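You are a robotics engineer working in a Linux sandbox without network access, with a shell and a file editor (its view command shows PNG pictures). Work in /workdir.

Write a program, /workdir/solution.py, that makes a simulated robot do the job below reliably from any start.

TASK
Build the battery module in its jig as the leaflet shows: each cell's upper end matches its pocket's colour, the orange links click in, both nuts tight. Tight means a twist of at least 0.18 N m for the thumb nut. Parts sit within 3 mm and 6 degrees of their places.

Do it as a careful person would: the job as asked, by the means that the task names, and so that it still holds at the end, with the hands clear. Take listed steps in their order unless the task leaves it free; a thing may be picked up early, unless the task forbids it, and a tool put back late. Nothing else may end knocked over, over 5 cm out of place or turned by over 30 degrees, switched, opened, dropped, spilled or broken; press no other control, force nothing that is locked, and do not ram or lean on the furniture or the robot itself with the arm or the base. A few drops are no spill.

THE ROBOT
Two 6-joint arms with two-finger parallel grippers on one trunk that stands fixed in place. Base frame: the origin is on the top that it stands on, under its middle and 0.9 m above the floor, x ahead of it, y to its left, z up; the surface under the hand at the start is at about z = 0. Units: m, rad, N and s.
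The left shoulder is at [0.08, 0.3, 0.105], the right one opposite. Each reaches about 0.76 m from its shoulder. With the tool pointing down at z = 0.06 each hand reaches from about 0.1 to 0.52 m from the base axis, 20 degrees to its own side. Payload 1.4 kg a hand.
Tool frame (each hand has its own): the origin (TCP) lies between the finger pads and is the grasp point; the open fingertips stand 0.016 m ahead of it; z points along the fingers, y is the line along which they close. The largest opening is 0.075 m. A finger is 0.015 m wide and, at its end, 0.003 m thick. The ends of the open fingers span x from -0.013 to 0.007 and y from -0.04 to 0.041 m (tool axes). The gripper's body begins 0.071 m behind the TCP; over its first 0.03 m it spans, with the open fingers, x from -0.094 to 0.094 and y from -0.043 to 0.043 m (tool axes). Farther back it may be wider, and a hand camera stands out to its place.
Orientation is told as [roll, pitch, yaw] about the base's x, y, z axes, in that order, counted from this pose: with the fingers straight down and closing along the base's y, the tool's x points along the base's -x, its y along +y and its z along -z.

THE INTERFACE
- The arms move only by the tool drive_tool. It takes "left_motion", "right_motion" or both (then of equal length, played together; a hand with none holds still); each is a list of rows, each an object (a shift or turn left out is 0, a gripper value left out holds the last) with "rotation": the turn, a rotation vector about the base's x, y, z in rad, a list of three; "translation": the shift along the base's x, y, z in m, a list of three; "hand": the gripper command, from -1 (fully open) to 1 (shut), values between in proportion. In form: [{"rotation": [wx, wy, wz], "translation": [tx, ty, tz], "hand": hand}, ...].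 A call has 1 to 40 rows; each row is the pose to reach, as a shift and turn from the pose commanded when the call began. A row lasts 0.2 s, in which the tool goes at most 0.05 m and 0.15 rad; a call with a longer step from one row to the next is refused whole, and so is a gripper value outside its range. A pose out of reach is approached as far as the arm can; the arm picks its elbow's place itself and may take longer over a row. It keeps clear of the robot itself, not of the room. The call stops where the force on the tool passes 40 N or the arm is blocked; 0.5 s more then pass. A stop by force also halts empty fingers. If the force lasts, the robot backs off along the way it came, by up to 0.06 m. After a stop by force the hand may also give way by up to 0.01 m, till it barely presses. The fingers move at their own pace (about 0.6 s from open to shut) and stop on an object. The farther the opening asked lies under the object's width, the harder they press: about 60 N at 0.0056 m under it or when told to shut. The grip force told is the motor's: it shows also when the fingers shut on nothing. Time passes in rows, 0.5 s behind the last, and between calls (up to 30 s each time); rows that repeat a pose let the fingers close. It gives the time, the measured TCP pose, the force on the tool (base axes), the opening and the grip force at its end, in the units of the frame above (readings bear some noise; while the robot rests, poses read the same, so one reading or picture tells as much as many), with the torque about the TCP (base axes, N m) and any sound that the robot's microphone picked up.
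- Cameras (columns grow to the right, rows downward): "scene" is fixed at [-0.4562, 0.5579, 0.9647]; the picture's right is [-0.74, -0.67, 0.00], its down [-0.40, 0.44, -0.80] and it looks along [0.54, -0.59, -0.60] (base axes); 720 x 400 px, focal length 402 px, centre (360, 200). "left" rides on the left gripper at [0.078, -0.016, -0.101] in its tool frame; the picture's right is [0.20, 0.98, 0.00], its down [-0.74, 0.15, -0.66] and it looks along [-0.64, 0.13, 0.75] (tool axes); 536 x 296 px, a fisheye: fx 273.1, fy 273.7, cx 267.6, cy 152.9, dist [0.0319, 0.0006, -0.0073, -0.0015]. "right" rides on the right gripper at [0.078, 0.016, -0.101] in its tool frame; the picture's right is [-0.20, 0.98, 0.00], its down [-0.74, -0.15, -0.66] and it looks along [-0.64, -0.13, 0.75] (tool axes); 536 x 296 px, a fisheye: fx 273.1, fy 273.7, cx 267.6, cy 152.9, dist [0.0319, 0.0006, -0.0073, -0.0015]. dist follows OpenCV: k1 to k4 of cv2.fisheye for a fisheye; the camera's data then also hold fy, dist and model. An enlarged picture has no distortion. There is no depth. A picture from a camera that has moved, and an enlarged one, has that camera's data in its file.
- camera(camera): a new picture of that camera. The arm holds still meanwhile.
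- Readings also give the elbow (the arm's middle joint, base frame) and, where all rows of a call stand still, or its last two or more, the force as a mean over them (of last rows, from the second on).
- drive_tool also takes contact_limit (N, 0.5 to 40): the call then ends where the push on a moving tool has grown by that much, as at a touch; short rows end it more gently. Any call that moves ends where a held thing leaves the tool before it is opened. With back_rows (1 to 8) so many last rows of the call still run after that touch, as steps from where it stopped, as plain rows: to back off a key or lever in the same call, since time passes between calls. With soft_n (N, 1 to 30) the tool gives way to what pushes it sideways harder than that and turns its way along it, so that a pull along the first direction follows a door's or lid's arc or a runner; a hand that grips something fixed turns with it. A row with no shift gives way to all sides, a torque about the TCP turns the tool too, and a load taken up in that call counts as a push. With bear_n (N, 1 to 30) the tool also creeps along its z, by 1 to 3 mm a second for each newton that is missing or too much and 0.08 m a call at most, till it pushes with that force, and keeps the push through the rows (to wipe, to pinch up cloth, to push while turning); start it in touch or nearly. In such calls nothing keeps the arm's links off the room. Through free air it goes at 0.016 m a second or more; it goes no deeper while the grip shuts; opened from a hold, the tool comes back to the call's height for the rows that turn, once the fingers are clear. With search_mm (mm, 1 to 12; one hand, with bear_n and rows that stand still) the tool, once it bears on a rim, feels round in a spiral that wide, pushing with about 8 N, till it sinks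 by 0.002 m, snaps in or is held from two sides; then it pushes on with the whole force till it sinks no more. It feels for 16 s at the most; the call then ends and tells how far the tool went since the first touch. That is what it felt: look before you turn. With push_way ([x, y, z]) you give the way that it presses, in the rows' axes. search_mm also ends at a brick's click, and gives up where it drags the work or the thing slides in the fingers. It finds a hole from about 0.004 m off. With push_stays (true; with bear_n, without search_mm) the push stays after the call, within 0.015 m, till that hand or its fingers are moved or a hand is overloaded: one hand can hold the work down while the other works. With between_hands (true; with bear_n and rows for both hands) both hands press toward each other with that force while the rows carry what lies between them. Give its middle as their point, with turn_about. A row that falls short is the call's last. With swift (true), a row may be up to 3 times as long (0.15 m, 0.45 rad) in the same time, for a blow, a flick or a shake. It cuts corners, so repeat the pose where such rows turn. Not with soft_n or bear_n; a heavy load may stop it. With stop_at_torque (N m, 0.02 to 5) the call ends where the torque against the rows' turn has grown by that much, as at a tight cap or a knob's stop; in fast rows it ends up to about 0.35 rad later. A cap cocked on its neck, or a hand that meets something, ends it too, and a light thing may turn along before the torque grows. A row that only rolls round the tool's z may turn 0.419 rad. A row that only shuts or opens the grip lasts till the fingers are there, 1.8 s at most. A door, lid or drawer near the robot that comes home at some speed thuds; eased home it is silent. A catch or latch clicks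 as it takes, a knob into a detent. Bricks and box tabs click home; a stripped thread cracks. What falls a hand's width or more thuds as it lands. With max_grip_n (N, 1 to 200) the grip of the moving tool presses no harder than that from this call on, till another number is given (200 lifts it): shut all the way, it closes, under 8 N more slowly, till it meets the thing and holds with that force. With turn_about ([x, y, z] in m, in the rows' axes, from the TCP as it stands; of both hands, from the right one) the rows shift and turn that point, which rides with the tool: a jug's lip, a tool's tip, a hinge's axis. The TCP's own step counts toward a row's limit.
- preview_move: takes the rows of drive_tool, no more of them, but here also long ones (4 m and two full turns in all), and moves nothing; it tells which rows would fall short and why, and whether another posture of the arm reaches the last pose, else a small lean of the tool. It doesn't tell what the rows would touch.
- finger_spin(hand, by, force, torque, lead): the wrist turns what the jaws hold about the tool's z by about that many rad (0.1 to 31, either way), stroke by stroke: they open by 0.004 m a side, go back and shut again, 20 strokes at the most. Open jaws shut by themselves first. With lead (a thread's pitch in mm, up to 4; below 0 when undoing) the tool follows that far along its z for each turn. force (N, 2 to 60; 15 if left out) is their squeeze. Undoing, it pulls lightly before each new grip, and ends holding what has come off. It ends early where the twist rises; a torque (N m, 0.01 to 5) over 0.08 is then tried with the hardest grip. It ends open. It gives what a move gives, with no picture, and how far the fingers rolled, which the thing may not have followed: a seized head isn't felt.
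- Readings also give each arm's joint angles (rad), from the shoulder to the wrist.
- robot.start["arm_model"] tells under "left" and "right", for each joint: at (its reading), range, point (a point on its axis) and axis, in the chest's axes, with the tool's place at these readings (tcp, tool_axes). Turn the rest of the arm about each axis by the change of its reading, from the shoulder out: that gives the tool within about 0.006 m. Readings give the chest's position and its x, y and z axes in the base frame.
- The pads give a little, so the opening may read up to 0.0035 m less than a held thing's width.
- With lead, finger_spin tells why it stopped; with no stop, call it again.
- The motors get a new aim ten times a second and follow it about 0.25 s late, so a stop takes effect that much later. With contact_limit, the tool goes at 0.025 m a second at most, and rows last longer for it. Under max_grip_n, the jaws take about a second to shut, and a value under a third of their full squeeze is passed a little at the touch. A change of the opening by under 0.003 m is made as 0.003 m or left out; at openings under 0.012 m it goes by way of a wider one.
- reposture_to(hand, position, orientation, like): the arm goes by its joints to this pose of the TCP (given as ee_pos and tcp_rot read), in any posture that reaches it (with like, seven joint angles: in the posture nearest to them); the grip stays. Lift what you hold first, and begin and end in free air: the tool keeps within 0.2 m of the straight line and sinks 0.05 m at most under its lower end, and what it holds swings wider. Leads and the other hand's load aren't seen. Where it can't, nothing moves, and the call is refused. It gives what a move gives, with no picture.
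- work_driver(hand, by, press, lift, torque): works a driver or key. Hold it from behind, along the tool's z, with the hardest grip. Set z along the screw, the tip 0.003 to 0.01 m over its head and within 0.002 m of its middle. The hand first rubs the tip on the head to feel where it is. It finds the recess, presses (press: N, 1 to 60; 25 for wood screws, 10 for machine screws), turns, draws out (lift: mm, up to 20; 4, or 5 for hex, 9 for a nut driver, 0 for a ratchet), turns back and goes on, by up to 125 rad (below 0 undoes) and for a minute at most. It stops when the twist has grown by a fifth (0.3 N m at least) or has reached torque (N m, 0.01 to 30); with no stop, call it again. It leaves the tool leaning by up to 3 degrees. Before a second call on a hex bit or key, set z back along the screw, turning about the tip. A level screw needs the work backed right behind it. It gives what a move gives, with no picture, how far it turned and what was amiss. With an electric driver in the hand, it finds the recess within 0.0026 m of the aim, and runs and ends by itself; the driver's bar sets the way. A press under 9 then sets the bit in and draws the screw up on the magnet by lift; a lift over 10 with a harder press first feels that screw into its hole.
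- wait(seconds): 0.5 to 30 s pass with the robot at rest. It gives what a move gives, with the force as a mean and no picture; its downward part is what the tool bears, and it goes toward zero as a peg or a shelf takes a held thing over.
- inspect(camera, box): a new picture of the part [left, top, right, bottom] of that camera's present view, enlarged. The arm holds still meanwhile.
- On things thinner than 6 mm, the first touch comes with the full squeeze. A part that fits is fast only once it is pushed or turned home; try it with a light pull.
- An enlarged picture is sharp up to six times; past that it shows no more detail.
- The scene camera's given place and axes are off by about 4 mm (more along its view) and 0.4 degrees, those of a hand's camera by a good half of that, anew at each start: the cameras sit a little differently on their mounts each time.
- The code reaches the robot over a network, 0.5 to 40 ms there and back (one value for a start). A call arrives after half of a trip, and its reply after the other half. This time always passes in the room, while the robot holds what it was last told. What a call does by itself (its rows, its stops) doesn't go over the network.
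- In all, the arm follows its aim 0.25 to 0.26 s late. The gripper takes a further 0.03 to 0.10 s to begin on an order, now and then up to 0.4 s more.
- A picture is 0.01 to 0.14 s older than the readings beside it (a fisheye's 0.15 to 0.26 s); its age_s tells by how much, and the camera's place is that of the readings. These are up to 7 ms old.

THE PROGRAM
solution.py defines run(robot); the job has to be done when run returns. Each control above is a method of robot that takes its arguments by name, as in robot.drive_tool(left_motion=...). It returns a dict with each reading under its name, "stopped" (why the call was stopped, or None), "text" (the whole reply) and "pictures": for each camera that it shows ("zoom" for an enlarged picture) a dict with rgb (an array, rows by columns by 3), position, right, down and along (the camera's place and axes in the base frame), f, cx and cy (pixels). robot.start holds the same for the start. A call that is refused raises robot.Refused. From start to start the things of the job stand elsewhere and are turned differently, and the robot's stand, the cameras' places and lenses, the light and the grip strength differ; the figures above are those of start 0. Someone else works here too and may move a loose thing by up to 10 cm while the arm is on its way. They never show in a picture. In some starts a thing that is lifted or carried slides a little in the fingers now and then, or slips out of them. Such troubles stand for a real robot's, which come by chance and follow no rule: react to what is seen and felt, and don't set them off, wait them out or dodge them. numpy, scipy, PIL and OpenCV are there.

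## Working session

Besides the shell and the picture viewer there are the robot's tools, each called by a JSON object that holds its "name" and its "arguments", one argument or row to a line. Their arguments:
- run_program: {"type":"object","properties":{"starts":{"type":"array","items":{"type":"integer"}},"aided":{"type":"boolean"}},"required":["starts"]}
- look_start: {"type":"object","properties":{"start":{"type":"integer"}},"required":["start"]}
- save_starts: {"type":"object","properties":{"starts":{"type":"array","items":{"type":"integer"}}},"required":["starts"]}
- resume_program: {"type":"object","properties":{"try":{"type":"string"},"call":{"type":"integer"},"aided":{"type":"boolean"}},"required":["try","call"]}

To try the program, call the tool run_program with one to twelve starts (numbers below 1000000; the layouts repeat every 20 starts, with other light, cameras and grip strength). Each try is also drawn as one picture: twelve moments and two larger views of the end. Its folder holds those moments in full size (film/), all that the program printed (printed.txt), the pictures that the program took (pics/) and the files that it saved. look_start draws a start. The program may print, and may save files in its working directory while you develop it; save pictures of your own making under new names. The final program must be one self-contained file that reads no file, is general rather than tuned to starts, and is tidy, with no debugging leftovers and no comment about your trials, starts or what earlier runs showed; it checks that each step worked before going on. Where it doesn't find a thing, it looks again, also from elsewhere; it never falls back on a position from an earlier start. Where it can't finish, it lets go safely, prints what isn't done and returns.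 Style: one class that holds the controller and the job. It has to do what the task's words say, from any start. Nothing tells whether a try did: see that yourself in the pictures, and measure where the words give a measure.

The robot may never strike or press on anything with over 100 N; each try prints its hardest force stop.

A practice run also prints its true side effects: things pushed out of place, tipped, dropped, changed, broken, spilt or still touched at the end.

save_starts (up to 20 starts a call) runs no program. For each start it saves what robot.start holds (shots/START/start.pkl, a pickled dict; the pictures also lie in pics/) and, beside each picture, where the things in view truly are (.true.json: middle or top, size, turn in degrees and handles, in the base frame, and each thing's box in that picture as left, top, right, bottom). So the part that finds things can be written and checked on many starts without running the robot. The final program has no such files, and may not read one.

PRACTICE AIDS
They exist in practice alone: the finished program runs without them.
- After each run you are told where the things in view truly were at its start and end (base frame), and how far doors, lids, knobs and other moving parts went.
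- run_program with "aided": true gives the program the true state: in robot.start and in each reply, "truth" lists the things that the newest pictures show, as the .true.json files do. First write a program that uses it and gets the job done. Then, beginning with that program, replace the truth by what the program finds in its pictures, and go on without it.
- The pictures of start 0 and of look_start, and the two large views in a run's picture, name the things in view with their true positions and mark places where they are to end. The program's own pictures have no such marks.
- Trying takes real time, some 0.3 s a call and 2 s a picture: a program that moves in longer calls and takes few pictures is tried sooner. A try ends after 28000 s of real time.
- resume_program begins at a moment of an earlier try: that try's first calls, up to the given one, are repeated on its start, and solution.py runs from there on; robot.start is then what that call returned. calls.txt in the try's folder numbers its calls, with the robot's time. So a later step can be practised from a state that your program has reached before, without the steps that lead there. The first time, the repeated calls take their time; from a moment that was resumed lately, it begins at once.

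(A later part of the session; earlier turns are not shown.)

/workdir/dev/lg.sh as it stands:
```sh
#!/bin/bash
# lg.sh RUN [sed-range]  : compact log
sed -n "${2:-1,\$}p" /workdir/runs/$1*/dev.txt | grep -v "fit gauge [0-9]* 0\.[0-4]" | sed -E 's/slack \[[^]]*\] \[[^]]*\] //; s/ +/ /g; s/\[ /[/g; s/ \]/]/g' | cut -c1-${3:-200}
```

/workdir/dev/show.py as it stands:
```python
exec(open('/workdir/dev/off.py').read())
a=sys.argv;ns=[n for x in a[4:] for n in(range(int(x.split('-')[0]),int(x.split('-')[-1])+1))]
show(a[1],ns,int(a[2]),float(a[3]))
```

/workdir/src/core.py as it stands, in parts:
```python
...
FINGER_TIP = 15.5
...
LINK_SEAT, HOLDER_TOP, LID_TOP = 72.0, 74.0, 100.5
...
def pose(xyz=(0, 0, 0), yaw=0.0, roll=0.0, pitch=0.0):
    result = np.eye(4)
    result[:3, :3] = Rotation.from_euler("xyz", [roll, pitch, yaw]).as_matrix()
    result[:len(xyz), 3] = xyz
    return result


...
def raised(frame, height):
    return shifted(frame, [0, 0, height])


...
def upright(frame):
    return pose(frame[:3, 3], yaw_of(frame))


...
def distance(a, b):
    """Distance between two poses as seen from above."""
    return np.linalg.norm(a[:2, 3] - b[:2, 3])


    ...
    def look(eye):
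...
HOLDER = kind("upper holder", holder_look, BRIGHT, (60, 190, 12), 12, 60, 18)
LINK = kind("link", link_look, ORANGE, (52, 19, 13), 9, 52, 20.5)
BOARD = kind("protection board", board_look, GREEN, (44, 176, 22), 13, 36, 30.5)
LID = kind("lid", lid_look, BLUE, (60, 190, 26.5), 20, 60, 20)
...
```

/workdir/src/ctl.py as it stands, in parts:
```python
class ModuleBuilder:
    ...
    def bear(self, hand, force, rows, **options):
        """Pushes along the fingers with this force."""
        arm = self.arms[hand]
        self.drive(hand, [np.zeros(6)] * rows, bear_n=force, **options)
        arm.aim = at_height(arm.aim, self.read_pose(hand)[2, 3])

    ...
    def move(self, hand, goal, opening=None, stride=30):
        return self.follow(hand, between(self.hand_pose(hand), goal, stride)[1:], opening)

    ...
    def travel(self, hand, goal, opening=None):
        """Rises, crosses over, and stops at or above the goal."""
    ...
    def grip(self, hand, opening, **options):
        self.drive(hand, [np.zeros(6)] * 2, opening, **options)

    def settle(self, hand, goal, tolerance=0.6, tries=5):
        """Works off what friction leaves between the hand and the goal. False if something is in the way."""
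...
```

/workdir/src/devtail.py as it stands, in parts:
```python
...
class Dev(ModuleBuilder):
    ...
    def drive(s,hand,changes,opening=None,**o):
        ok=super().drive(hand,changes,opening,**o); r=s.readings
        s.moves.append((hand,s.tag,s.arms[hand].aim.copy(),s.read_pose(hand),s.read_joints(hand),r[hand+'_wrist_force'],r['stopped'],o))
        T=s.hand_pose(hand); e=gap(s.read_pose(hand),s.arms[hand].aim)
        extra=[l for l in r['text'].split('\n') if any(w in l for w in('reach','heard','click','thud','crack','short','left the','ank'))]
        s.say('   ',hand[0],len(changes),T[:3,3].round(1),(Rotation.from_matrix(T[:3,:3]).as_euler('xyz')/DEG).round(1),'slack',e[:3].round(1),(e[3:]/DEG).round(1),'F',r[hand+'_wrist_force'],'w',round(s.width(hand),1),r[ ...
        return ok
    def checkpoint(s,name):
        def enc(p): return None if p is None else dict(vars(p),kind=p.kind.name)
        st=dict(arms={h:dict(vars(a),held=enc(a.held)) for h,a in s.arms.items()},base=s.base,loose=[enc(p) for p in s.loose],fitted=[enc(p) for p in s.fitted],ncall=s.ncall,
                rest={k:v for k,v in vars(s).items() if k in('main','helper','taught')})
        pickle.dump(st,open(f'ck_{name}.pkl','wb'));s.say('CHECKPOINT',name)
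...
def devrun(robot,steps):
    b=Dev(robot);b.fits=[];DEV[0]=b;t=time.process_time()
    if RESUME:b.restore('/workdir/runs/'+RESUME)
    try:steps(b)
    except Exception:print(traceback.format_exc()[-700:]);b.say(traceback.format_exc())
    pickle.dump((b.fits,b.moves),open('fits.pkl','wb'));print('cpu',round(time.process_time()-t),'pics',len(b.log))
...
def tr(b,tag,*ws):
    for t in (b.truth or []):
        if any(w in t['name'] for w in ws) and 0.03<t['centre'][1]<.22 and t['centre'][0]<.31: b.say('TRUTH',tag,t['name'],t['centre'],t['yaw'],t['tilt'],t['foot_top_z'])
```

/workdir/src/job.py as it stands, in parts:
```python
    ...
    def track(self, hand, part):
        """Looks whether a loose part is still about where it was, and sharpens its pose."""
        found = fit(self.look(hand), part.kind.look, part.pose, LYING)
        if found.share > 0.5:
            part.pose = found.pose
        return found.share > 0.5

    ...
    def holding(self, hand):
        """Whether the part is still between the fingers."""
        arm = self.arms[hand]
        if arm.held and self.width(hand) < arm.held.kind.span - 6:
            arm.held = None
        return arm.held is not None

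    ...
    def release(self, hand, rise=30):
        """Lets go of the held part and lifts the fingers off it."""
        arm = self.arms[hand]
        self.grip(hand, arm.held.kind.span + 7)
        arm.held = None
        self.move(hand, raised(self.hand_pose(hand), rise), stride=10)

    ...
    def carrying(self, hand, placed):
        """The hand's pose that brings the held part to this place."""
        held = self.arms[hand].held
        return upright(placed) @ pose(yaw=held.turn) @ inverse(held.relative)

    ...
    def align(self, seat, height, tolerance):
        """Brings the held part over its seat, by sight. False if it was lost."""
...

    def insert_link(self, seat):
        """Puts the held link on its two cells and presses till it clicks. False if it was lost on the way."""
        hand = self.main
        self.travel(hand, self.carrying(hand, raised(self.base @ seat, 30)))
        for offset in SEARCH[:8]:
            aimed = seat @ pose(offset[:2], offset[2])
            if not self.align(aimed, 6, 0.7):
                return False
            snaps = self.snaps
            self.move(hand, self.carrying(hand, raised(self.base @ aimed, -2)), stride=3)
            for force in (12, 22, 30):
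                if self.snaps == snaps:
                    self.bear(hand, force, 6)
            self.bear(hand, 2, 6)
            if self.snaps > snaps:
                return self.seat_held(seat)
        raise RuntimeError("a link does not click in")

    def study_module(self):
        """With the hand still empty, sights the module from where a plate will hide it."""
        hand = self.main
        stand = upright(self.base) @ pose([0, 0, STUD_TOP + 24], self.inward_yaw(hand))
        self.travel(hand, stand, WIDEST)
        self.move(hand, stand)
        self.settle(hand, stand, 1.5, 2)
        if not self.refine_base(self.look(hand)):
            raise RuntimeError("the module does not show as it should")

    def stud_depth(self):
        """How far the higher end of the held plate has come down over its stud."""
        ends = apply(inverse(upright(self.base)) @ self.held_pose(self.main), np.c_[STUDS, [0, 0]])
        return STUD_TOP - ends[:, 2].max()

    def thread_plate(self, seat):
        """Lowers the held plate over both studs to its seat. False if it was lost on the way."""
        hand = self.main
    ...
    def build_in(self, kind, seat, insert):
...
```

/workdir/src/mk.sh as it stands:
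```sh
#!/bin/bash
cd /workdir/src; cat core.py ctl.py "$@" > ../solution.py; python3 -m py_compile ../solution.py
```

View /tmp/m.png

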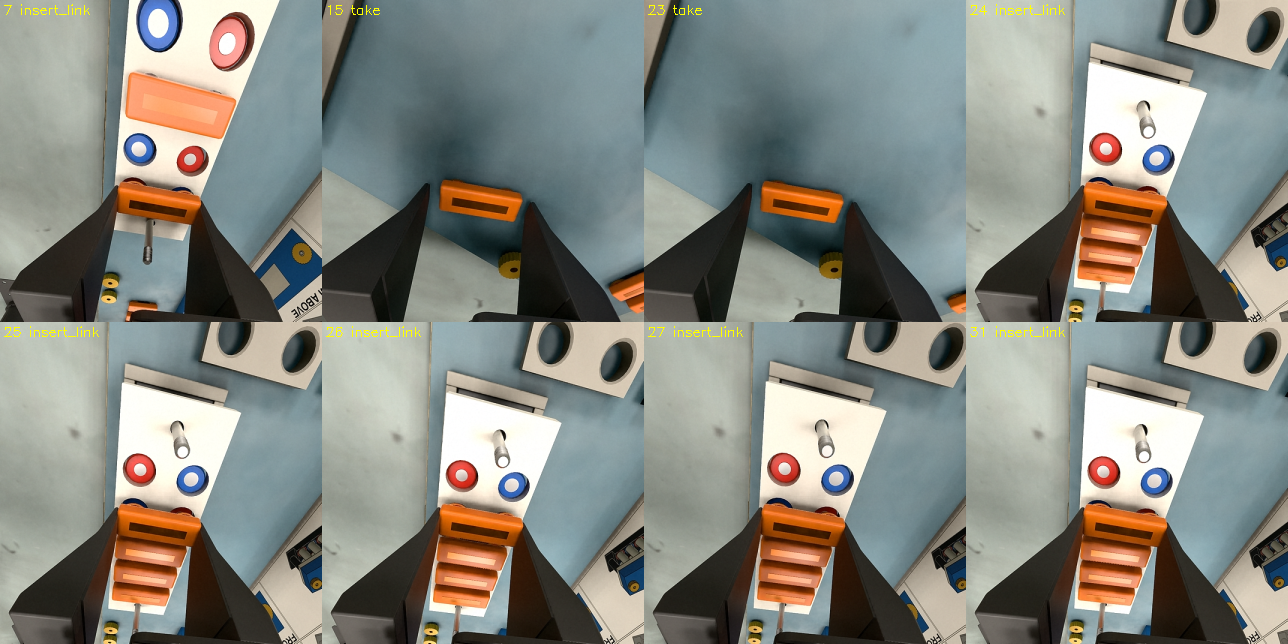

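```bash
cd /workdir/src; grep CHECKP ../runs/014_start2/dev.txt; cat > x3.py <<'EOF'
RESUME='014_start2/ck_link-28.pkl'
def run(robot):
    def steps(b):
        h=b.main
        def pull(y):
            f=upright(b.base)@pose([0,y,LINK_SEAT+22],-np.pi/2)
            b.travel(h,raised(f,20),62);b.move(h,raised(f,12));b.settle(h,raised(f,12),1,2);b.move(h,f);b.settle(h,f,1,3);b.grip(h,0);b.look(h);tr(b,f'grip{y}','link','holder')
            for dz in(4,8):
                b.move(h,raised(f,dz),stride=2);b.look(h);tr(b,f'pull{y} {dz}','link','holder')
            b.move(h,f,stride=2);b.grip(h,62);b.move(h,raised(f,25))
        def press(x,y,forces):
            f=upright(b.base)@pose([x,y,LINK_SEAT+13+FINGER_TIP],0)
            b.travel(h,raised(f,20),0);b.move(h,raised(f,4));b.settle(h,raised(f,4),1,2);b.move(h,f)
            for n in forces:b.bear(h,n,6)
            b.look(h);tr(b,f'press{y}','link');b.move(h,raised(f,30))
        pull(0);pull(-28)
        press(0,0,(10,15,20,25,30));press(16,0,(15,30));press(-16,0,(15,30))
        press(0,-28,(15,30))
        pull(0)
    devrun(robot,steps)
EOF
./mk.sh job.py devtail.py x3.py
```

```text
[499 t614 p9] CHECKPOINT link-56
[547 t682 p17] CHECKPOINT link-28
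```

{"name": "resume_program", "arguments": {
  "try": "014_start2",
  "call": 547,
  "aided": true
}}

```text
start 2: the program ran to its end; ended at 799 s after 98 calls; force stops 0; side effects: none; picture: runs/015_start2/film.png
truly, at the start (base frame, m): module cell middle [0.284, 0.401, 0.045], turned -90.0 degrees; module cell middle [0.284, 0.329, 0.045], turned -90.0 degrees; module cell middle [0.284, 0.365, 0.045], turned -90.0 degrees; module cell middle [0.284, 0.293, 0.045], turned -90.0 degrees; module cell middle [0.284, 0.257, 0.045], turned -90.0 degrees; module cell middle [0.328, 0.401, 0.045], turned -90.0 degrees; module cell middle [0.328, 0.329, 0.045], turned -90.0 degrees; module cell middle [0.328, 0.365, 0.045], turned -90.0 degrees; module cell middle [0.328, 0.293, 0.045], turned -90.0 degrees; module cell middle [0.328, 0.257, 0.045], turned -90.0 degrees; upper cell holder middle [0.356, 0.127, 0.018], turned -90.0 degrees; protection board middle [0.386, 0.329, 0.023], turned -90.0 degrees; module lid middle [0.382, -0.214, 0.026], turned -90.0 degrees; cell link middle [0.286, -0.132, 0.019], turned -90.0 degrees; cell link middle [0.286, -0.17, 0.019], turned -90.0 degrees; cell link middle [0.286, -0.208, 0.019], turned -90.0 degrees
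truly, at the end (base frame, m): module cell middle [0.272, 0.155, 0.05], turned -73.0 degrees; module cell middle [0.272, 0.071, 0.05], turned -118.0 degrees; module cell middle [0.272, 0.099, 0.05], turned -46.0 degrees; module cell middle [0.239, 0.155, 0.05], turned -92.0 degrees; module cell middle [0.239, 0.071, 0.05], turned -90.0 degrees; module cell middle [0.272, 0.183, 0.05], turned -88.0 degrees; module cell middle [0.239, 0.183, 0.05], turned -91.0 degrees; module cell middle [0.272, 0.127, 0.05], turned -90.0 degrees; module cell middle [0.239, 0.127, 0.05], turned -87.0 degrees; module cell middle [0.239, 0.099, 0.05], turned 2.0 degrees; upper cell holder middle [0.256, 0.127, 0.08], turned -90.0 degrees; protection board middle [0.386, 0.329, 0.023], turned -90.0 degrees; module lid middle [0.382, -0.214, 0.026], turned -90.0 degrees; cell link middle [0.256, 0.127, 0.089], turned -90.0 degrees; cell link middle [0.256, 0.071, 0.089], turned -90.0 degrees; cell link middle [0.256, 0.099, 0.089], turned -90.0 degrees
cpu 1 pics 13
```

```bash
cd /workdir; dev/lg.sh 015 | grep  "TRUTH\|bear\|w 51\|heard\|stopped"| cut -c1-150
```

```text
[555 t692 p0] l 2 [239.7 128.4 106.4] [0.5 -0. -89.9] F [-0.4, 3.0, 0.4] w 51.2 28.2 
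[556 t692 p1] TRUTH grip0 upper cell holder [0.256, 0.128, 0.08] -90.0 0 [0.074, 0.086]
[556 t692 p1] TRUTH grip0 cell link [0.255, 0.129, 0.091] -90.0 0 [0.084, 0.097]
[556 t692 p1] TRUTH grip0 cell link [0.256, 0.072, 0.089] -90.0 0 [0.083, 0.096]
[556 t692 p1] TRUTH grip0 cell link [0.256, 0.1, 0.089] -90.0 0 [0.083, 0.096]
[557 t693 p1] l 4 [240.7 128. 110.3] [0.5 -0.1 -89.9] F [-0.5, 1.5, -1.0] w 51.2 29.1 
[558 t693 p2] TRUTH pull0 4 upper cell holder [0.256, 0.128, 0.08] -90.0 0 [0.074, 0.086]
[558 t693 p2] TRUTH pull0 4 cell link [0.256, 0.128, 0.094] -90.0 0 [0.088, 0.101]
[558 t693 p2] TRUTH pull0 4 cell link [0.256, 0.072, 0.089] -90.0 0 [0.083, 0.096]
[558 t693 p2] TRUTH pull0 4 cell link [0.256, 0.1, 0.089] -90.0 0 [0.083, 0.096]
[559 t694 p2] l 4 [240.4 128.3 113.5] [0.4 -0. -89.9] F [-0.4, 1.5, -1.4] w 51.2 28.5 
[560 t694 p3] TRUTH pull0 8 upper cell holder [0.256, 0.128, 0.08] -90.0 0 [0.074, 0.086]
[560 t694 p3] TRUTH pull0 8 cell link [0.256, 0.128, 0.098] -90.0 0 [0.091, 0.104]
[560 t694 p3] TRUTH pull0 8 cell link [0.256, 0.072, 0.089] -90.0 0 [0.083, 0.096]
[560 t694 p3] TRUTH pull0 8 cell link [0.256, 0.1, 0.089] -90.0 0 [0.083, 0.096]
[561 t696 p3] l 6 [240.5 128.1 107.1] [0.5 -0. -89.9] F [0.1, -0.4, 1.0] w 51.2 28.6 
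[570 t707 p3] l 2 [240.5 99.7 105.3] [0.1 -0. -90.1] F [1.1, -0.1, -0.2] w 51.2 28.4 
[571 t707 p4] TRUTH grip-28 upper cell holder [0.256, 0.128, 0.08] -90.0 0 [0.074, 0.086]
[571 t707 p4] TRUTH grip-28 cell link [0.256, 0.128, 0.091] -90.0 0 [0.084, 0.097]
[571 t707 p4] TRUTH grip-28 cell link [0.256, 0.072, 0.089] -90.0 0 [0.083, 0.096]
[571 t707 p4] TRUTH grip-28 cell link [0.256, 0.1, 0.089] -90.0 0 [0.083, 0.096]
[572 t709 p4] l 5 [240.5 99.2 107.9] [0.1 -0. -90.1] F [-0.1, 0.8, -2.9] w 51.2 28.4 
[573 t709 p5] TRUTH pull-28 4 upper cell holder [0.256, 0.127, 0.083] -90.0 0 [0.076, 0.089]
[573 t709 p5] TRUTH pull-28 4 cell link [0.256, 0.127, 0.093] -90.0 0 [0.086, 0.1]
[573 t709 p5] TRUTH pull-28 4 cell link [0.256, 0.071, 0.092] -90.0 0 [0.085, 0.099]
[573 t709 p5] TRUTH pull-28 4 cell link [0.256, 0.099, 0.092] -90.0 0 [0.085, 0.099]
[574 t710 p5] l 6 [241. 99.5 111.3] [0.1 -0. -89.9] F [-1.1, -0.3, -2.4] w 51.2 28.2 
[575 t710 p6] TRUTH pull-28 8 upper cell holder [0.257, 0.127, 0.086] -90.0 0 [0.08, 0.092]
[575 t710 p6] TRUTH pull-28 8 cell link [0.256, 0.127, 0.096] -90.0 0 [0.09, 0.103]
[575 t710 p6] TRUTH pull-28 8 cell link [0.256, 0.071, 0.095] -90.0 0 [0.089, 0.102]
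[575 t710 p6] TRUTH pull-28 8 cell link [0.256, 0.099, 0.095] -90.0 0 [0.088, 0.102]
[576 t712 p6] l 5 [240.7 99.8 105.4] [0.1 -0. -89.9] F [0.9, -1.3, -0.1] w 51.2 28.4 
[584 t724 p6] l 6 [239.4 127.7 112.2] [-0.3 -0.3 -0.] F [1.7, -1.1, 9.1] w 0.8 0.0 {'bear_n': 10} 
[585 t726 p6] l 6 [238.9 127.2 111.5] [-0.8 -0.6 -0.] F [1.2, -0.2, 14.4] w 0.9 0.4 {'bear_n': 15} 
[586 t728 p6] l 6 [238.5 127.1 110.2] [-1.4 -1.2 -0.] F [0.8, 0.9, 19.3] w 0.9 0.7 {'bear_n': 20} 
[587 t729 p6] l 6 [238.4 127.2 109.] [-2. -1.6 0.1] F [0.5, 2.2, 22.9] w 0.9 1.2 {'bear_n': 25} ['heard: snap']
[588 t731 p6] l 6 [237.3 127.8 105.] [-2. -1.3 0.] F [-0.3, 2.0, 28.8] w 1.0 0.8 {'bear_n': 30} 
[589 t731 p7] TRUTH press0 cell link [0.256, 0.127, 0.089] -90.0 0 [0.082, 0.096]
[589 t731 p7] TRUTH press0 cell link [0.256, 0.071, 0.089] -90.0 0 [0.082, 0.096]
[589 t731 p7] TRUTH press0 cell link [0.256, 0.099, 0.089] -90.0 0 [0.082, 0.096]
[599 t744 p7] l 6 [257.8 128.5 110.1] [-1. -0.8 -0.1] F [3.2, 0.2, 12.0] w 0.7 0.0 {'bear_n': 15} 
[600 t746 p7] l 6 [256.9 128.7 107.7] [-2.2 -1.7 -0.1] F [1.0, 1.6, 25.8] w 0.9 0.2 {'bear_n': 30} 
[601 t746 p8] TRUTH press0 cell link [0.257, 0.127, 0.089] -90.0 2 [0.082, 0.097]
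[601 t746 p8] TRUTH press0 cell link [0.257, 0.071, 0.089] -90.0 2 [0.082, 0.097]
[601 t746 p8] TRUTH press0 cell link [0.257, 0.099, 0.089] -90.0 2 [0.082, 0.097]
[612 t759 p8] l 6 [224.4 126.7 109.9] [-0.8 -0.7 -0.1] F [1.9, 0.1, 13.8] w 0.8 0.0 {'bear_n': 15} 
[613 t762 p8] l 6 [223.3 127.7 107.] [-2.2 -1.4 0.1] F [1.0, 4.1, 24.3] w 0.0 45.4 {'bear_n': 30} 
[614 t762 p9] TRUTH press0 cell link [0.255, 0.126, 0.089] -89.0 2 [0.082, 0.097]
[614 t762 p9] TRUTH press0 cell link [0.255, 0.07, 0.089] -90.0 2 [0.082, 0.097]
[614 t762 p9] TRUTH press0 cell link [0.255, 0.098, 0.089] -90.0 2 [0.082, 0.097]
[622 t772 p9] l 6 [239.7 99.9 110.4] [-0.7 -0.5 -0.] F [2.4, -1.5, 13.9] w 0.0 45.4 {'bear_n': 15} 
[623 t774 p9] l 6 [239.4 100.1 108.4] [-2.2 -1.4 -0.] F [1.4, 2.4, 26.6] w 0.0 45.2 {'bear_n': 30} 
[624 t774 p10] TRUTH press-28 cell link [0.255, 0.126, 0.089] -89.0 0 [0.082, 0.096]
[624 t774 p10] TRUTH press-28 cell link [0.255, 0.07, 0.089] -90.0 0 [0.082, 0.096]
[624 t774 p10] TRUTH press-28 cell link [0.255, 0.098, 0.089] -90.0 0 [0.082, 0.096]
[637 t792 p10] l 2 [240.5 127.8 106.2] [-0.1 -0. -90.] F [-0.6, 0.9, -0.4] w 51.1 28.8 
[638 t792 p11] TRUTH grip0 upper cell holder [0.256, 0.128, 0.08] -90.0 0 [0.074, 0.086]
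[638 t792 p11] TRUTH grip0 cell link [0.256, 0.128, 0.089] -90.0 0 [0.083, 0.096]
[638 t792 p11] TRUTH grip0 cell link [0.256, 0.072, 0.089] -90.0 0 [0.083, 0.096]
[638 t792 p11] TRUTH grip0 cell link [0.256, 0.1, 0.089] -90.0 0 [0.083, 0.096]
[639 t794 p11] l 4 [240.3 128.2 107.3] [-0.2 0.1 -89.9] F [-1.5, 1.1, -1.9] w 51.1 28.9 
[640 t794 p12] TRUTH pull0 4 upper cell holder [0.256, 0.128, 0.081] -90.0 0 [0.075, 0.087]
[640 t794 p12] TRUTH pull0 4 cell link [0.256, 0.128, 0.09] -90.0 0 [0.084, 0.097]
[640 t794 p12] TRUTH pull0 4 cell link [0.256, 0.072, 0.09] -90.0 0 [0.084, 0.097]
[640 t794 p12] TRUTH pull0 4 cell link [0.256, 0.1, 0.09] -90.0 0 [0.084, 0.097]
[641 t796 p12] l 6 [240.7 128.2 111.6] [-0.2 0.1 -90.] F [-0.5, 0.1, -3.0] w 51.1 28.5 
[642 t796 p13] TRUTH pull0 8 upper cell holder [0.256, 0.127, 0.085] -90.0 0 [0.079, 0.091]
[642 t796 p13] TRUTH pull0 8 cell link [0.256, 0.127, 0.095] -90.0 0 [0.088, 0.101]
[642 t796 p13] TRUTH pull0 8 cell link [0.256, 0.071, 0.095] -90.0 0 [0.088, 0.101]
[642 t796 p13] TRUTH pull0 8 cell link [0.256, 0.099, 0.095] -90.0 0 [0.088, 0.101]
[643 t797 p13] l 5 [240.8 127.9 106.2] [-0.2 -0. -90.] F [-0.2, -0.5, 0.0] w 51.1 28.3 
```

```bash
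cd /workdir/src; python3 - <<'EOF'
s=open('job.py').read()
i=s.index("    def insert_link(self"); j=s.index("    def study_module(self")
s=s[:i]+'''    def insert_link(self, seat):
        """Sets the held link on its two cells and presses it in. False if it was lost or did not click."""
        hand = self.main
        self.travel(hand, self.carrying(hand, raised(self.base @ seat, 30)))
        if not self.align(seat, 6, 0.7):
            return False
        self.move(hand, self.carrying(hand, raised(self.base @ seat, -3)), stride=3)
        if not self.holding(hand):
            return False
        self.release(hand)
        link = SimpleNamespace(kind=LINK, seat=seat, pose=self.base @ seat)
        if self.track(hand, link) and distance(link.pose, self.base @ seat) < 2.5 and self.press_link(link):
            self.fitted.append(link)
            return True
        self.loose.append(link)
        return False

    def press_link(self, link):
        """Presses a link's middle with the shut fingertips, harder and harder, till it is heard to snap in."""
        hand, snaps = self.main, self.snaps
        touch = upright(raised(link.pose, LINK.size[2] + FINGER_TIP))
        self.move(hand, raised(touch, 25), 0)
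        self.move(hand, raised(touch, 5), stride=10)
        self.settle(hand, raised(touch, 5), 1.2, 3)
        self.move(hand, touch, stride=3)
        for force in (12, 20, 25, 30):
            if self.snaps == snaps:
                self.bear(hand, force, 6)
        for _ in range(3):
            if self.snaps == snaps and not self.readings["stopped"]:
                self.drive(hand, [np.r_[0, 0, -depth, 0, 0, 0] for depth in (1, 2, 3, 4, 4)])
        self.move(hand, raised(touch, 35), stride=10)
        return self.snaps > snaps

'''+s[j:]
open('job.py','w').write(s)
s=open('core.py').read()
s=s.replace("9, 52, 20.5)","9, 52, 21.5)")
open('core.py','w').write(s)
EOF
cat > x3.py <<'EOF'
RESUME='014_start2/ck_link-28.pkl'
def run(robot):
    def steps(b):
        b.press_link(SimpleNamespace(pose=raised(b.base,LINK_SEAT)))
        for y in(28,56):
            b.build_in(LINK,pose([0,y,LINK_SEAT]),b.insert_link);b.checkpoint(f'link{y}')
        b.build_in(BOARD,pose([0,0,HOLDER_TOP]),b.thread_plate);b.checkpoint('board')
        b.build_in(LID,pose([0,0,HOLDER_TOP]),b.thread_plate);b.checkpoint('lid')
        b.study_module();tr(b,'end','o','link')
    devrun(robot,steps)
EOF
./mk.sh job.py devtail.py x3.py
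```

```text
(no output)
```

{"name": "resume_program", "arguments": {
  "try": "014_start2",
  "call": 547,
  "aided": true
}}

```text
start 2: the program ran to its end; ended at 960 s after 202 calls; force stops 0; side effects: none; picture: runs/016_start2/film.png
truly, at the start (base frame, m): module cell middle [0.284, 0.401, 0.045], turned -90.0 degrees; module cell middle [0.284, 0.329, 0.045], turned -90.0 degrees; module cell middle [0.284, 0.365, 0.045], turned -90.0 degrees; module cell middle [0.284, 0.293, 0.045], turned -90.0 degrees; module cell middle [0.284, 0.257, 0.045], turned -90.0 degrees; module cell middle [0.328, 0.401, 0.045], turned -90.0 degrees; module cell middle [0.328, 0.329, 0.045], turned -90.0 degrees; module cell middle [0.328, 0.365, 0.045], turned -90.0 degrees; module cell middle [0.328, 0.293, 0.045], turned -90.0 degrees; module cell middle [0.328, 0.257, 0.045], turned -90.0 degrees; upper cell holder middle [0.356, 0.127, 0.018], turned -90.0 degrees; protection board middle [0.386, 0.329, 0.023], turned -90.0 degrees; module lid middle [0.382, -0.214, 0.026], turned -90.0 degrees; cell link middle [0.286, -0.132, 0.019], turned -90.0 degrees; cell link middle [0.286, -0.17, 0.019], turned -90.0 degrees; cell link middle [0.286, -0.208, 0.019], turned -90.0 degrees
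truly, at the end (base frame, m): module cell middle [0.272, 0.156, 0.05], turned -74.0 degrees; module cell middle [0.273, 0.072, 0.05], turned -118.0 degrees; module cell middle [0.239, 0.156, 0.05], turned -92.0 degrees; module cell middle [0.239, 0.072, 0.05], turned -90.0 degrees; module cell middle [0.273, 0.184, 0.05], turned -88.0 degrees; module cell middle [0.24, 0.183, 0.05], turned -91.0 degrees; upper cell holder middle [0.257, 0.128, 0.08], turned -90.0 degrees; protection board middle [0.256, 0.127, 0.097], turned -90.0 degrees; module lid middle [0.257, 0.126, 0.1], turned -90.0 degrees; cell link middle [0.257, 0.128, 0.089], turned -88.0 degrees; cell link middle [0.257, 0.072, 0.089], turned -90.0 degrees; cell link middle [0.257, 0.1, 0.089], turned -90.0 degrees; cell link middle [0.257, 0.156, 0.089], turned -91.0 degrees; cell link middle [0.257, 0.184, 0.089], turned -89.0 degrees; thumb nut middle [0.224, -0.136, 0.019], turned -90.0 degrees; thumb nut middle [0.224, -0.184, 0.019], turned -90.0 degrees
cpu 6 pics 39
```

```bash
cd /workdir; dev/lg.sh 016 | grep "bear\|heard\|fit track\|>>\|<<" | head -40 | cut -c1-130; dev/lg.sh 016 | awk '/>> study/{p=1} p' | grep -v "^\[[0-9]* t[0-9]* p[0-9]*\] [lr] 2 .*[0-9] $" | cut -c1-130; python3 dev/show.py 016_start2 4 0.6 7 8 18 21 22 24 25 26 29 33 35 38
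```

```text
[547 t682 p0] >> press_link namespace(pose=array([[1. , 0. , 0. , 240.75],
[549 t687 p0] l 3 [240.5 127.8 111.] [-0.8 -0.9 -0.1] F [0.9, -1.1, 7.6] w 0.0 22.0 ['heard: snap']
[554 t693 p0] << press_link True
[554 t693 p0] >> relay link
[558 t699 p0] >> take right link
[562 t704 p2] fit track 66 0.82 d [0.2 1.3 -1.1] [-0. 0. -0.4]
[564 t706 p3] fit track 64 0.8 d [-0.3 1.1 -0.1] [-0. -0. 0.2]
[568 t711 p3] << take True
[568 t711 p3] >> set_down right
[575 t722 p4] << set_down 
[577 t726 p4] << relay 
[577 t726 p4] >> take left link
[583 t739 p6] fit track 67 0.84 d [0.1 0.9 -0.] [-0. 0. 0.4]
[586 t741 p7] fit track 71 0.89 d [1. 0.5 0.1] [-0. -0. 0.2]
[590 t746 p7] << take True
[590 t746 p7] >> insert_link
[601 t760 p9] fit track 62 0.78 d [0.5 0.6 -0.7] [-0. -0. -0.8]
[601 t760 p9] >> press_link link
[605 t768 p9] l 6 [241.2 157.8 111.4] [-0.6 -0.2 -0.5] F [2.8, -1.1, 11.5] w 0.0 28.8 {'bear_n': 12} 
[606 t770 p9] l 6 [240.9 157.5 109.6] [-1.1 -0.9 -0.5] F [2.1, 0.6, 18.4] w 0.0 28.8 {'bear_n': 20} ['heard: snap']
[607 t772 p9] << press_link True
[607 t772 p9] << insert_link True
[607 t772 p9] >> relay link
[611 t778 p9] >> take right link
[616 t784 p11] fit track 63 0.79 d [0.5 1.8 -1.2] [-0. 0. -0.2]
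[619 t786 p12] fit track 65 0.81 d [-0.1 0.4 -0.3] [-0. 0. -0.1]
[621 t789 p12] << take True
[621 t789 p12] >> set_down right
[628 t800 p13] << set_down 
[630 t805 p13] << relay 
[630 t805 p13] >> take left link
[634 t812 p15] fit track 74 0.93 d [-1.2 0.4 0.6] [-0. -0. 0.2]
[637 t814 p16] fit track 66 0.82 d [-0.7 -0.5 0.1] [-0. -0. -0.1]
[642 t821 p16] << take True
[642 t821 p16] >> insert_link
[651 t832 p18] fit track 59 0.74 d [0.4 -0.4 -0.3] [0. -0. 0.2]
[651 t832 p18] >> press_link link
[655 t840 p18] l 6 [242.3 183.2 111.5] [-0.5 -0.6 0.6] F [2.4, -1.4, 11.0] w 0.0 45.5 {'bear_n': 12} 
[656 t842 p18] l 6 [241.5 182.6 110.3] [-1.3 -1.4 0.4] F [0.4, -0.1, 18.1] w 0.0 45.5 {'bear_n': 20} 
[657 t844 p18] l 6 [241.1 183. 108.8] [-1.4 -1.6 0.5] F [1.4, 1.4, 24.5] w 0.0 45.3 {'bear_n': 25} ['heard: snap']
[658 t846 p18] >> study_module
[659 t847 p18] l 4 [244.2 181.6 123.3] [-0.5 -0. 0.5] F [0.3, 0.0, -0.7] w 0.0 45.3 
[660 t851 p18] l 16 [243.9 127.1 118.9] [-0.2 -0. -89.5] F [0.4, 0.3, 0.8] w 75.0 0.0 
[661 t852 p18] l 3 [243.8 127.7 131.5] [-0.2 0.1 -89.5] F [0.7, 1.2, -0.7] w 75.0 0.0 
[662 t853 p18] l 4 [243.6 128.1 147.2] [-0.1 -0.2 -89.8] F [0.8, -0.9, 0.7] w 75.0 0.0 
[663 t854 p18] l 3 [243.2 127.8 147.2] [-0.1 -0.2 -89.9] F [0.8, -0.3, 1.2] w 75.0 0.0 
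[664 t854 p19] fit refine_base 63 0.93 d [-0.9 -0.6 0.2] [-0.1 0. -0.3]
[664 t854 p19] << study_module 
[664 t854 p19] >> take left protection board
[665 t858 p19] l 12 [369.3 333.1 168.4] [0.3 0.1 -90.3] F [-1.9, 0.1, -0.4] w 75.0 0.0 
[666 t858 p20] noticed pro(370,332,0)
[667 t860 p20] l 10 [370.8 332.3 58.3] [0.2 -0. -89.9] F [0.2, 0.2, 1.1] w 50.0 0.0 
[668 t860 p21] fit track 110 0.89 d [-0.2 -1.6 0.1] [0.2 -0. -0.1]
[669 t862 p21] l 4 [370.8 331.5 43.8] [0.2 -0. -89.9] F [0.7, -0.5, 0.0] w 50.0 0.0 
[671 t863 p22] fit track 109 0.89 d [-0.1 -0.5 -0.1] [0. 0. -0.1]
[672 t864 p22] l 2 [370.4 330.1 41.3] [-0.1 -0.1 -90.2] F [-0.8, 0.3, 0.3] w 33.4 28.1 {'max_grip_n': 30} 
[673 t866 p22] l 6 [369.7 330.8 67.4] [-0.7 -0.1 -89.9] F [-4.9, 0.8, -2.1] w 33.4 28.8 
[673 t866 p22] << take True
[673 t866 p22] >> thread_plate
[674 t868 p22] l 4 [369.2 329.9 121.1] [-1.1 -0.1 -89.9] F [0.2, 0.9, -1.1] w 33.4 28.6 
[675 t871 p22] l 13 [241.4 129. 169.7] [-0.3 -0.6 -90.1] F [0.4, 1.5, -0.2] w 33.4 29.5 
[676 t872 p22] l 3 [241.4 128.6 165.2] [-0.3 -0.6 -90.1] F [0.8, -0.1, -0.3] w 33.4 28.5 
[677 t872 p23] fit gauge 75 0.77 d [-0.1 0.1 0.3] [-0. 0.4 -0.1]
[678 t873 p23] l 3 [241.8 127.6 155.3] [-0.1 -0.4 -90.2] F [1.2, -0.6, 0.1] w 33.4 28.5 
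[680 t874 p24] fit gauge 82 0.85 d [0. -0. -0.1] [-0. -0. 0.]
[681 t876 p24] l 7 [241. 128.2 145.9] [0. -0.5 -90.2] F [-1.0, 0.1, -1.6] w 33.4 28.9 
[682 t876 p25] fit gauge 90 0.93 d [0. 0. 0.] [0. -0. -0.]
[683 t878 p25] l 6 [241. 127.8 127.6] [0. -0.3 -90.3] F [-0.7, -0.7, 0.8] w 33.4 29.3 
[684 t880 p25] l 8 [241. 127.3 116.] [0.1 -0.5 -90.3] F [2.0, -1.9, 5.7] w 33.4 28.6 
[685 t880 p26] fit gauge 67 0.69 d [-0. -0. -0.] [-0.1 -0.2 -0.]
[685 t880 p26] fit gauge 67 0.69 d [-0. -0. -0.] [-0.1 -0.2 -0.]
[685 t880 p26] fit gauge 49 0.51 d [-0.2 -2.2 0.3] [-7.4 0.1 -0.1]
[685 t880 p26] fit gauge 65 0.67 d [0.1 0. 5.7] [-0.2 -0.6 -0.]
[685 t880 p26] fit gauge 59 0.61 d [0.1 -3.5 5.5] [-7.1 -0.8 -0.1]
[687 t883 p26] l 6 [240.5 126.7 145.4] [0.3 -0.7 -90.3] F [-0.3, 0.1, -1.3] w 43.4 0.0 
[687 t883 p26] << thread_plate True
[687 t883 p26] CHECKPOINT board
[687 t883 p26] >> study_module
[688 t884 p26] l 3 [241.3 127.2 148.6] [0.2 -0.1 -90.] F [-0.5, 1.7, -1.0] w 75.0 0.1 
[689 t885 p26] l 3 [241.3 127.1 148.6] [0.2 -0.1 -90.1] F [-0.6, 1.0, -0.9] w 75.0 0.1 
[690 t885 p27] fit refine_base 83 0.91 d [-0.6 -0.4 0.9] [0.1 -0. -0.1]
[690 t885 p27] << study_module 
[690 t885 p27] >> relay lid
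[691 t886 p27] l 3 [240.8 127.3 155.7] [0.1 0. -90.1] F [-0.2, 1.3, -0.3] w 75.0 0.1 
[692 t889 p27] l 9 [250. 300.1 166.5] [0.3 -0.1 -45.2] F [1.0, -0.8, 0.7] w 75.0 0.0 
[692 t889 p27] >> take right lid
[693 t891 p27] r 9 [369.7 -216.6 167.8] [-0.1 0. 89.8] F [-2.1, -1.1, -1.1] w 75.0 0.0 
[694 t891 p28] noticed red(241,-168,0) blu(524,-194,-0) lid(368,-213,-1) thu(210,-183,-0) thu(210,-135,-0)
[695 t894 p28] r 10 [369. -213.7 64.8] [-0.3 -0.1 90.2] F [0.1, -0.5, 1.6] w 75.0 0.1 
[697 t895 p29] fit track 150 0.9 d [-0. 1.1 0.1] [-0.1 0.1 -0.]
[698 t896 p29] r 4 [370.5 -211.3 35.5] [-0.4 -0.1 90.3] F [-0.2, -0.5, 1.4] w 75.0 0.2 
[701 t898 p30] fit track 105 0.76 d [0.7 -0.7 -0.2] [-0.1 0.1 -0.3]
[705 t902 p30] r 2 [369.4 -212.1 31.3] [0.1 -0.1 89.8] F [-2.3, -1.1, 1.7] w 59.2 29.1 {'max_grip_n': 30} 
[706 t904 p30] r 6 [367.2 -213.1 58.] [1.2 0.4 89.9] F [-0.3, 0.2, -1.4] w 59.2 29.2 
[706 t904 p30] << take True
[706 t904 p30] >> set_down right
[707 t906 p30] r 4 [365.1 -213. 112.8] [1.7 0.6 90.2] F [-1.4, 0.0, -1.9] w 59.2 29.3 
[708 t909 p30] r 12 [335.3 -14.3 162.8] [-0.6 -8.3 50.3] F [4.7, 5.1, 3.8] w 59.2 29.4 
[709 t909 p31] noticed 
[710 t911 p31] r 6 [330.1 -19.9 48.7] [0.1 -0.4 50.2] F [0.1, 0.9, -0.2] w 59.2 29.0 
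[711 t913 p31] r 7 [330.4 -19. 32.5] [0.1 -0.6 50.2] F [0.7, 0.0, 1.7] w 59.2 29.5 
[713 t915 p31] r 6 [328.1 -18.7 57.6] [0.5 -0.2 50.3] F [0.0, -0.5, 0.0] w 67.2 0.0 
[713 t915 p31] << set_down 
[714 t917 p31] r 4 [327.6 -18.9 107.1] [0.5 -0.6 50.5] F [-0.6, -1.4, -0.1] w 67.2 0.0 
[715 t920 p31] r 15 [251.3 -299. 169.2] [0.2 0.1 44.9] F [0.0, 0.6, 1.3] w 67.2 0.1 
[715 t920 p31] << relay 
[715 t920 p31] >> take left lid
[716 t924 p31] l 16 [335.4 -25.3 134.2] [2.3 -0.6 -129.5] F [-1.6, 3.3, -1.5] w 75.0 0.0 
[717 t924 p32] noticed red(246,-129,-0) red(246,-93,-0) lid(329,-22,1)
[718 t926 p32] l 7 [323.5 -15.8 62.4] [-2.1 0.6 -130.2] F [1.2, -0.9, 0.5] w 75.0 0.0 
[721 t928 p33] fit track 133 0.86 d [1.8 -0.5 0.1] [-0.1 0.1 0.3]
[722 t930 p33] l 4 [325.1 -17.1 35.3] [-1.6 0.6 -129.8] F [3.0, -4.0, 0.5] w 75.0 0.1 
[725 t931 p34] fit track 130 0.88 d [-1.2 -0.5 -0.5] [-0. -0. -0.1]
[729 t936 p34] l 2 [330.1 -22.7 34.2] [0.1 -0.3 -129.9] F [2.3, -5.1, 0.8] w 59.2 29.5 {'max_grip_n': 30} 
[730 t938 p34] l 6 [324.7 -15.9 60.6] [-2.3 0.3 -129.9] F [-0.9, 0.6, -0.4] w 59.2 29.2 
[730 t938 p34] << take True
[730 t938 p34] >> thread_plate
[731 t940 p34] l 7 [330.7 -25.8 156.9] [5.1 -3.3 -128.] F [-0.8, -0.1, -2.3] w 59.2 29.4 
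[732 t942 p34] l 12 [233. 135. 158.7] [-2.2 1. -91.] F [-0.3, 0.1, -0.8] w 59.2 29.8 
[733 t944 p34] l 3 [240.8 128.7 162.7] [0.1 -0. -90.2] F [-0.4, 1.5, -0.9] w 59.2 29.8 
[734 t945 p34] l 3 [241.7 127. 160.5] [0.2 -0.2 -90.] F [0.0, -0.6, -0.2] w 59.2 29.3 
[735 t945 p35] fit gauge 116 0.86 d [0.1 0.5 0.6] [-0. -0.3 0.]
[736 t946 p35] l 3 [241.9 126.9 150.5] [-0.1 -0.2 -90.1] F [0.8, -0.5, 0.2] w 59.2 29.4 
[738 t947 p36] fit gauge 115 0.85 d [0. 0. -0.] [0. -0.1 0.]
[739 t949 p36] l 8 [242.8 125.8 139.8] [-0.3 0.1 -90.2] F [1.0, -0.8, -0.2] w 59.2 29.2 
[740 t949 p37] fit gauge 112 0.83 d [0. 0. 0.] [-0. -0.1 0.]
[741 t951 p37] l 6 [242.8 125.9 121.8] [-0.2 -0. -90.1] F [0.3, -0.3, -0.4] w 59.2 29.4 
[742 t953 p37] l 9 [242. 126.1 106.7] [-0.3 -0.1 -90.1] F [0.2, -1.1, 1.8] w 59.2 29.3 
[743 t953 p38] fit gauge 108 0.8 d [-0. 0. 0.] [0. 0.1 -0.]
[745 t956 p38] l 6 [243.6 124.7 138.2] [-0.2 -0.3 -89.8] F [1.3, -0.9, 1.0] w 67.2 0.1 
[745 t956 p38] << thread_plate True
[745 t956 p38] CHECKPOINT lid
[745 t956 p38] >> study_module
[746 t957 p38] l 3 [244.9 123.5 151.] [0.1 -0.6 -89.6] F [-0.6, 1.2, -0.9] w 67.2 0.1 
[747 t959 p38] l 3 [243.3 126. 151.1] [0.1 -0.1 -90.] F [-1.3, 0.6, -2.3] w 75.0 0.1 
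[748 t960 p38] l 3 [241.6 126.2 150.8] [0.2 -0.1 -90.2] F [1.4, -1.2, 0.8] w 75.0 0.1 
[749 t960 p39] fit refine_base 107 0.82 d [1. -1.4 -0.6] [-0.1 0. 0.2]
[749 t960 p39] << study_module 
[749 t960 p39] TRUTH end module cell [0.272, 0.156, 0.05] -74.0 0 [0.017, 0.082]
[749 t960 p39] TRUTH end module cell [0.273, 0.072, 0.05] -118.0 180 [0.017, 0.082]
[749 t960 p39] TRUTH end module cell [0.239, 0.156, 0.05] -92.0 180 [0.017, 0.082]
[749 t960 p39] TRUTH end module cell [0.239, 0.072, 0.05] -90.0 0 [0.017, 0.082]
[749 t960 p39] TRUTH end module cell [0.273, 0.184, 0.05] -88.0 180 [0.017, 0.082]
[749 t960 p39] TRUTH end module cell [0.24, 0.183, 0.05] -91.0 0 [0.017, 0.082]
[749 t960 p39] TRUTH end upper cell holder [0.257, 0.128, 0.08] -90.0 0 [0.074, 0.086]
[749 t960 p39] TRUTH end protection board [0.256, 0.127, 0.097] -90.0 0 [0.086, 0.108]
[749 t960 p39] TRUTH end module lid [0.257, 0.126, 0.1] -90.0 0 [0.086, 0.113]
[749 t960 p39] TRUTH end cell link [0.257, 0.128, 0.089] -88.0 0 [0.083, 0.096]
[749 t960 p39] TRUTH end cell link [0.257, 0.072, 0.089] -90.0 0 [0.083, 0.096]
[749 t960 p39] TRUTH end cell link [0.257, 0.1, 0.089] -90.0 0 [0.083, 0.096]
[749 t960 p39] TRUTH end cell link [0.257, 0.156, 0.089] -91.0 0 [0.083, 0.096]
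[749 t960 p39] TRUTH end cell link [0.257, 0.184, 0.089] -89.0 0 [0.083, 0.096]
```

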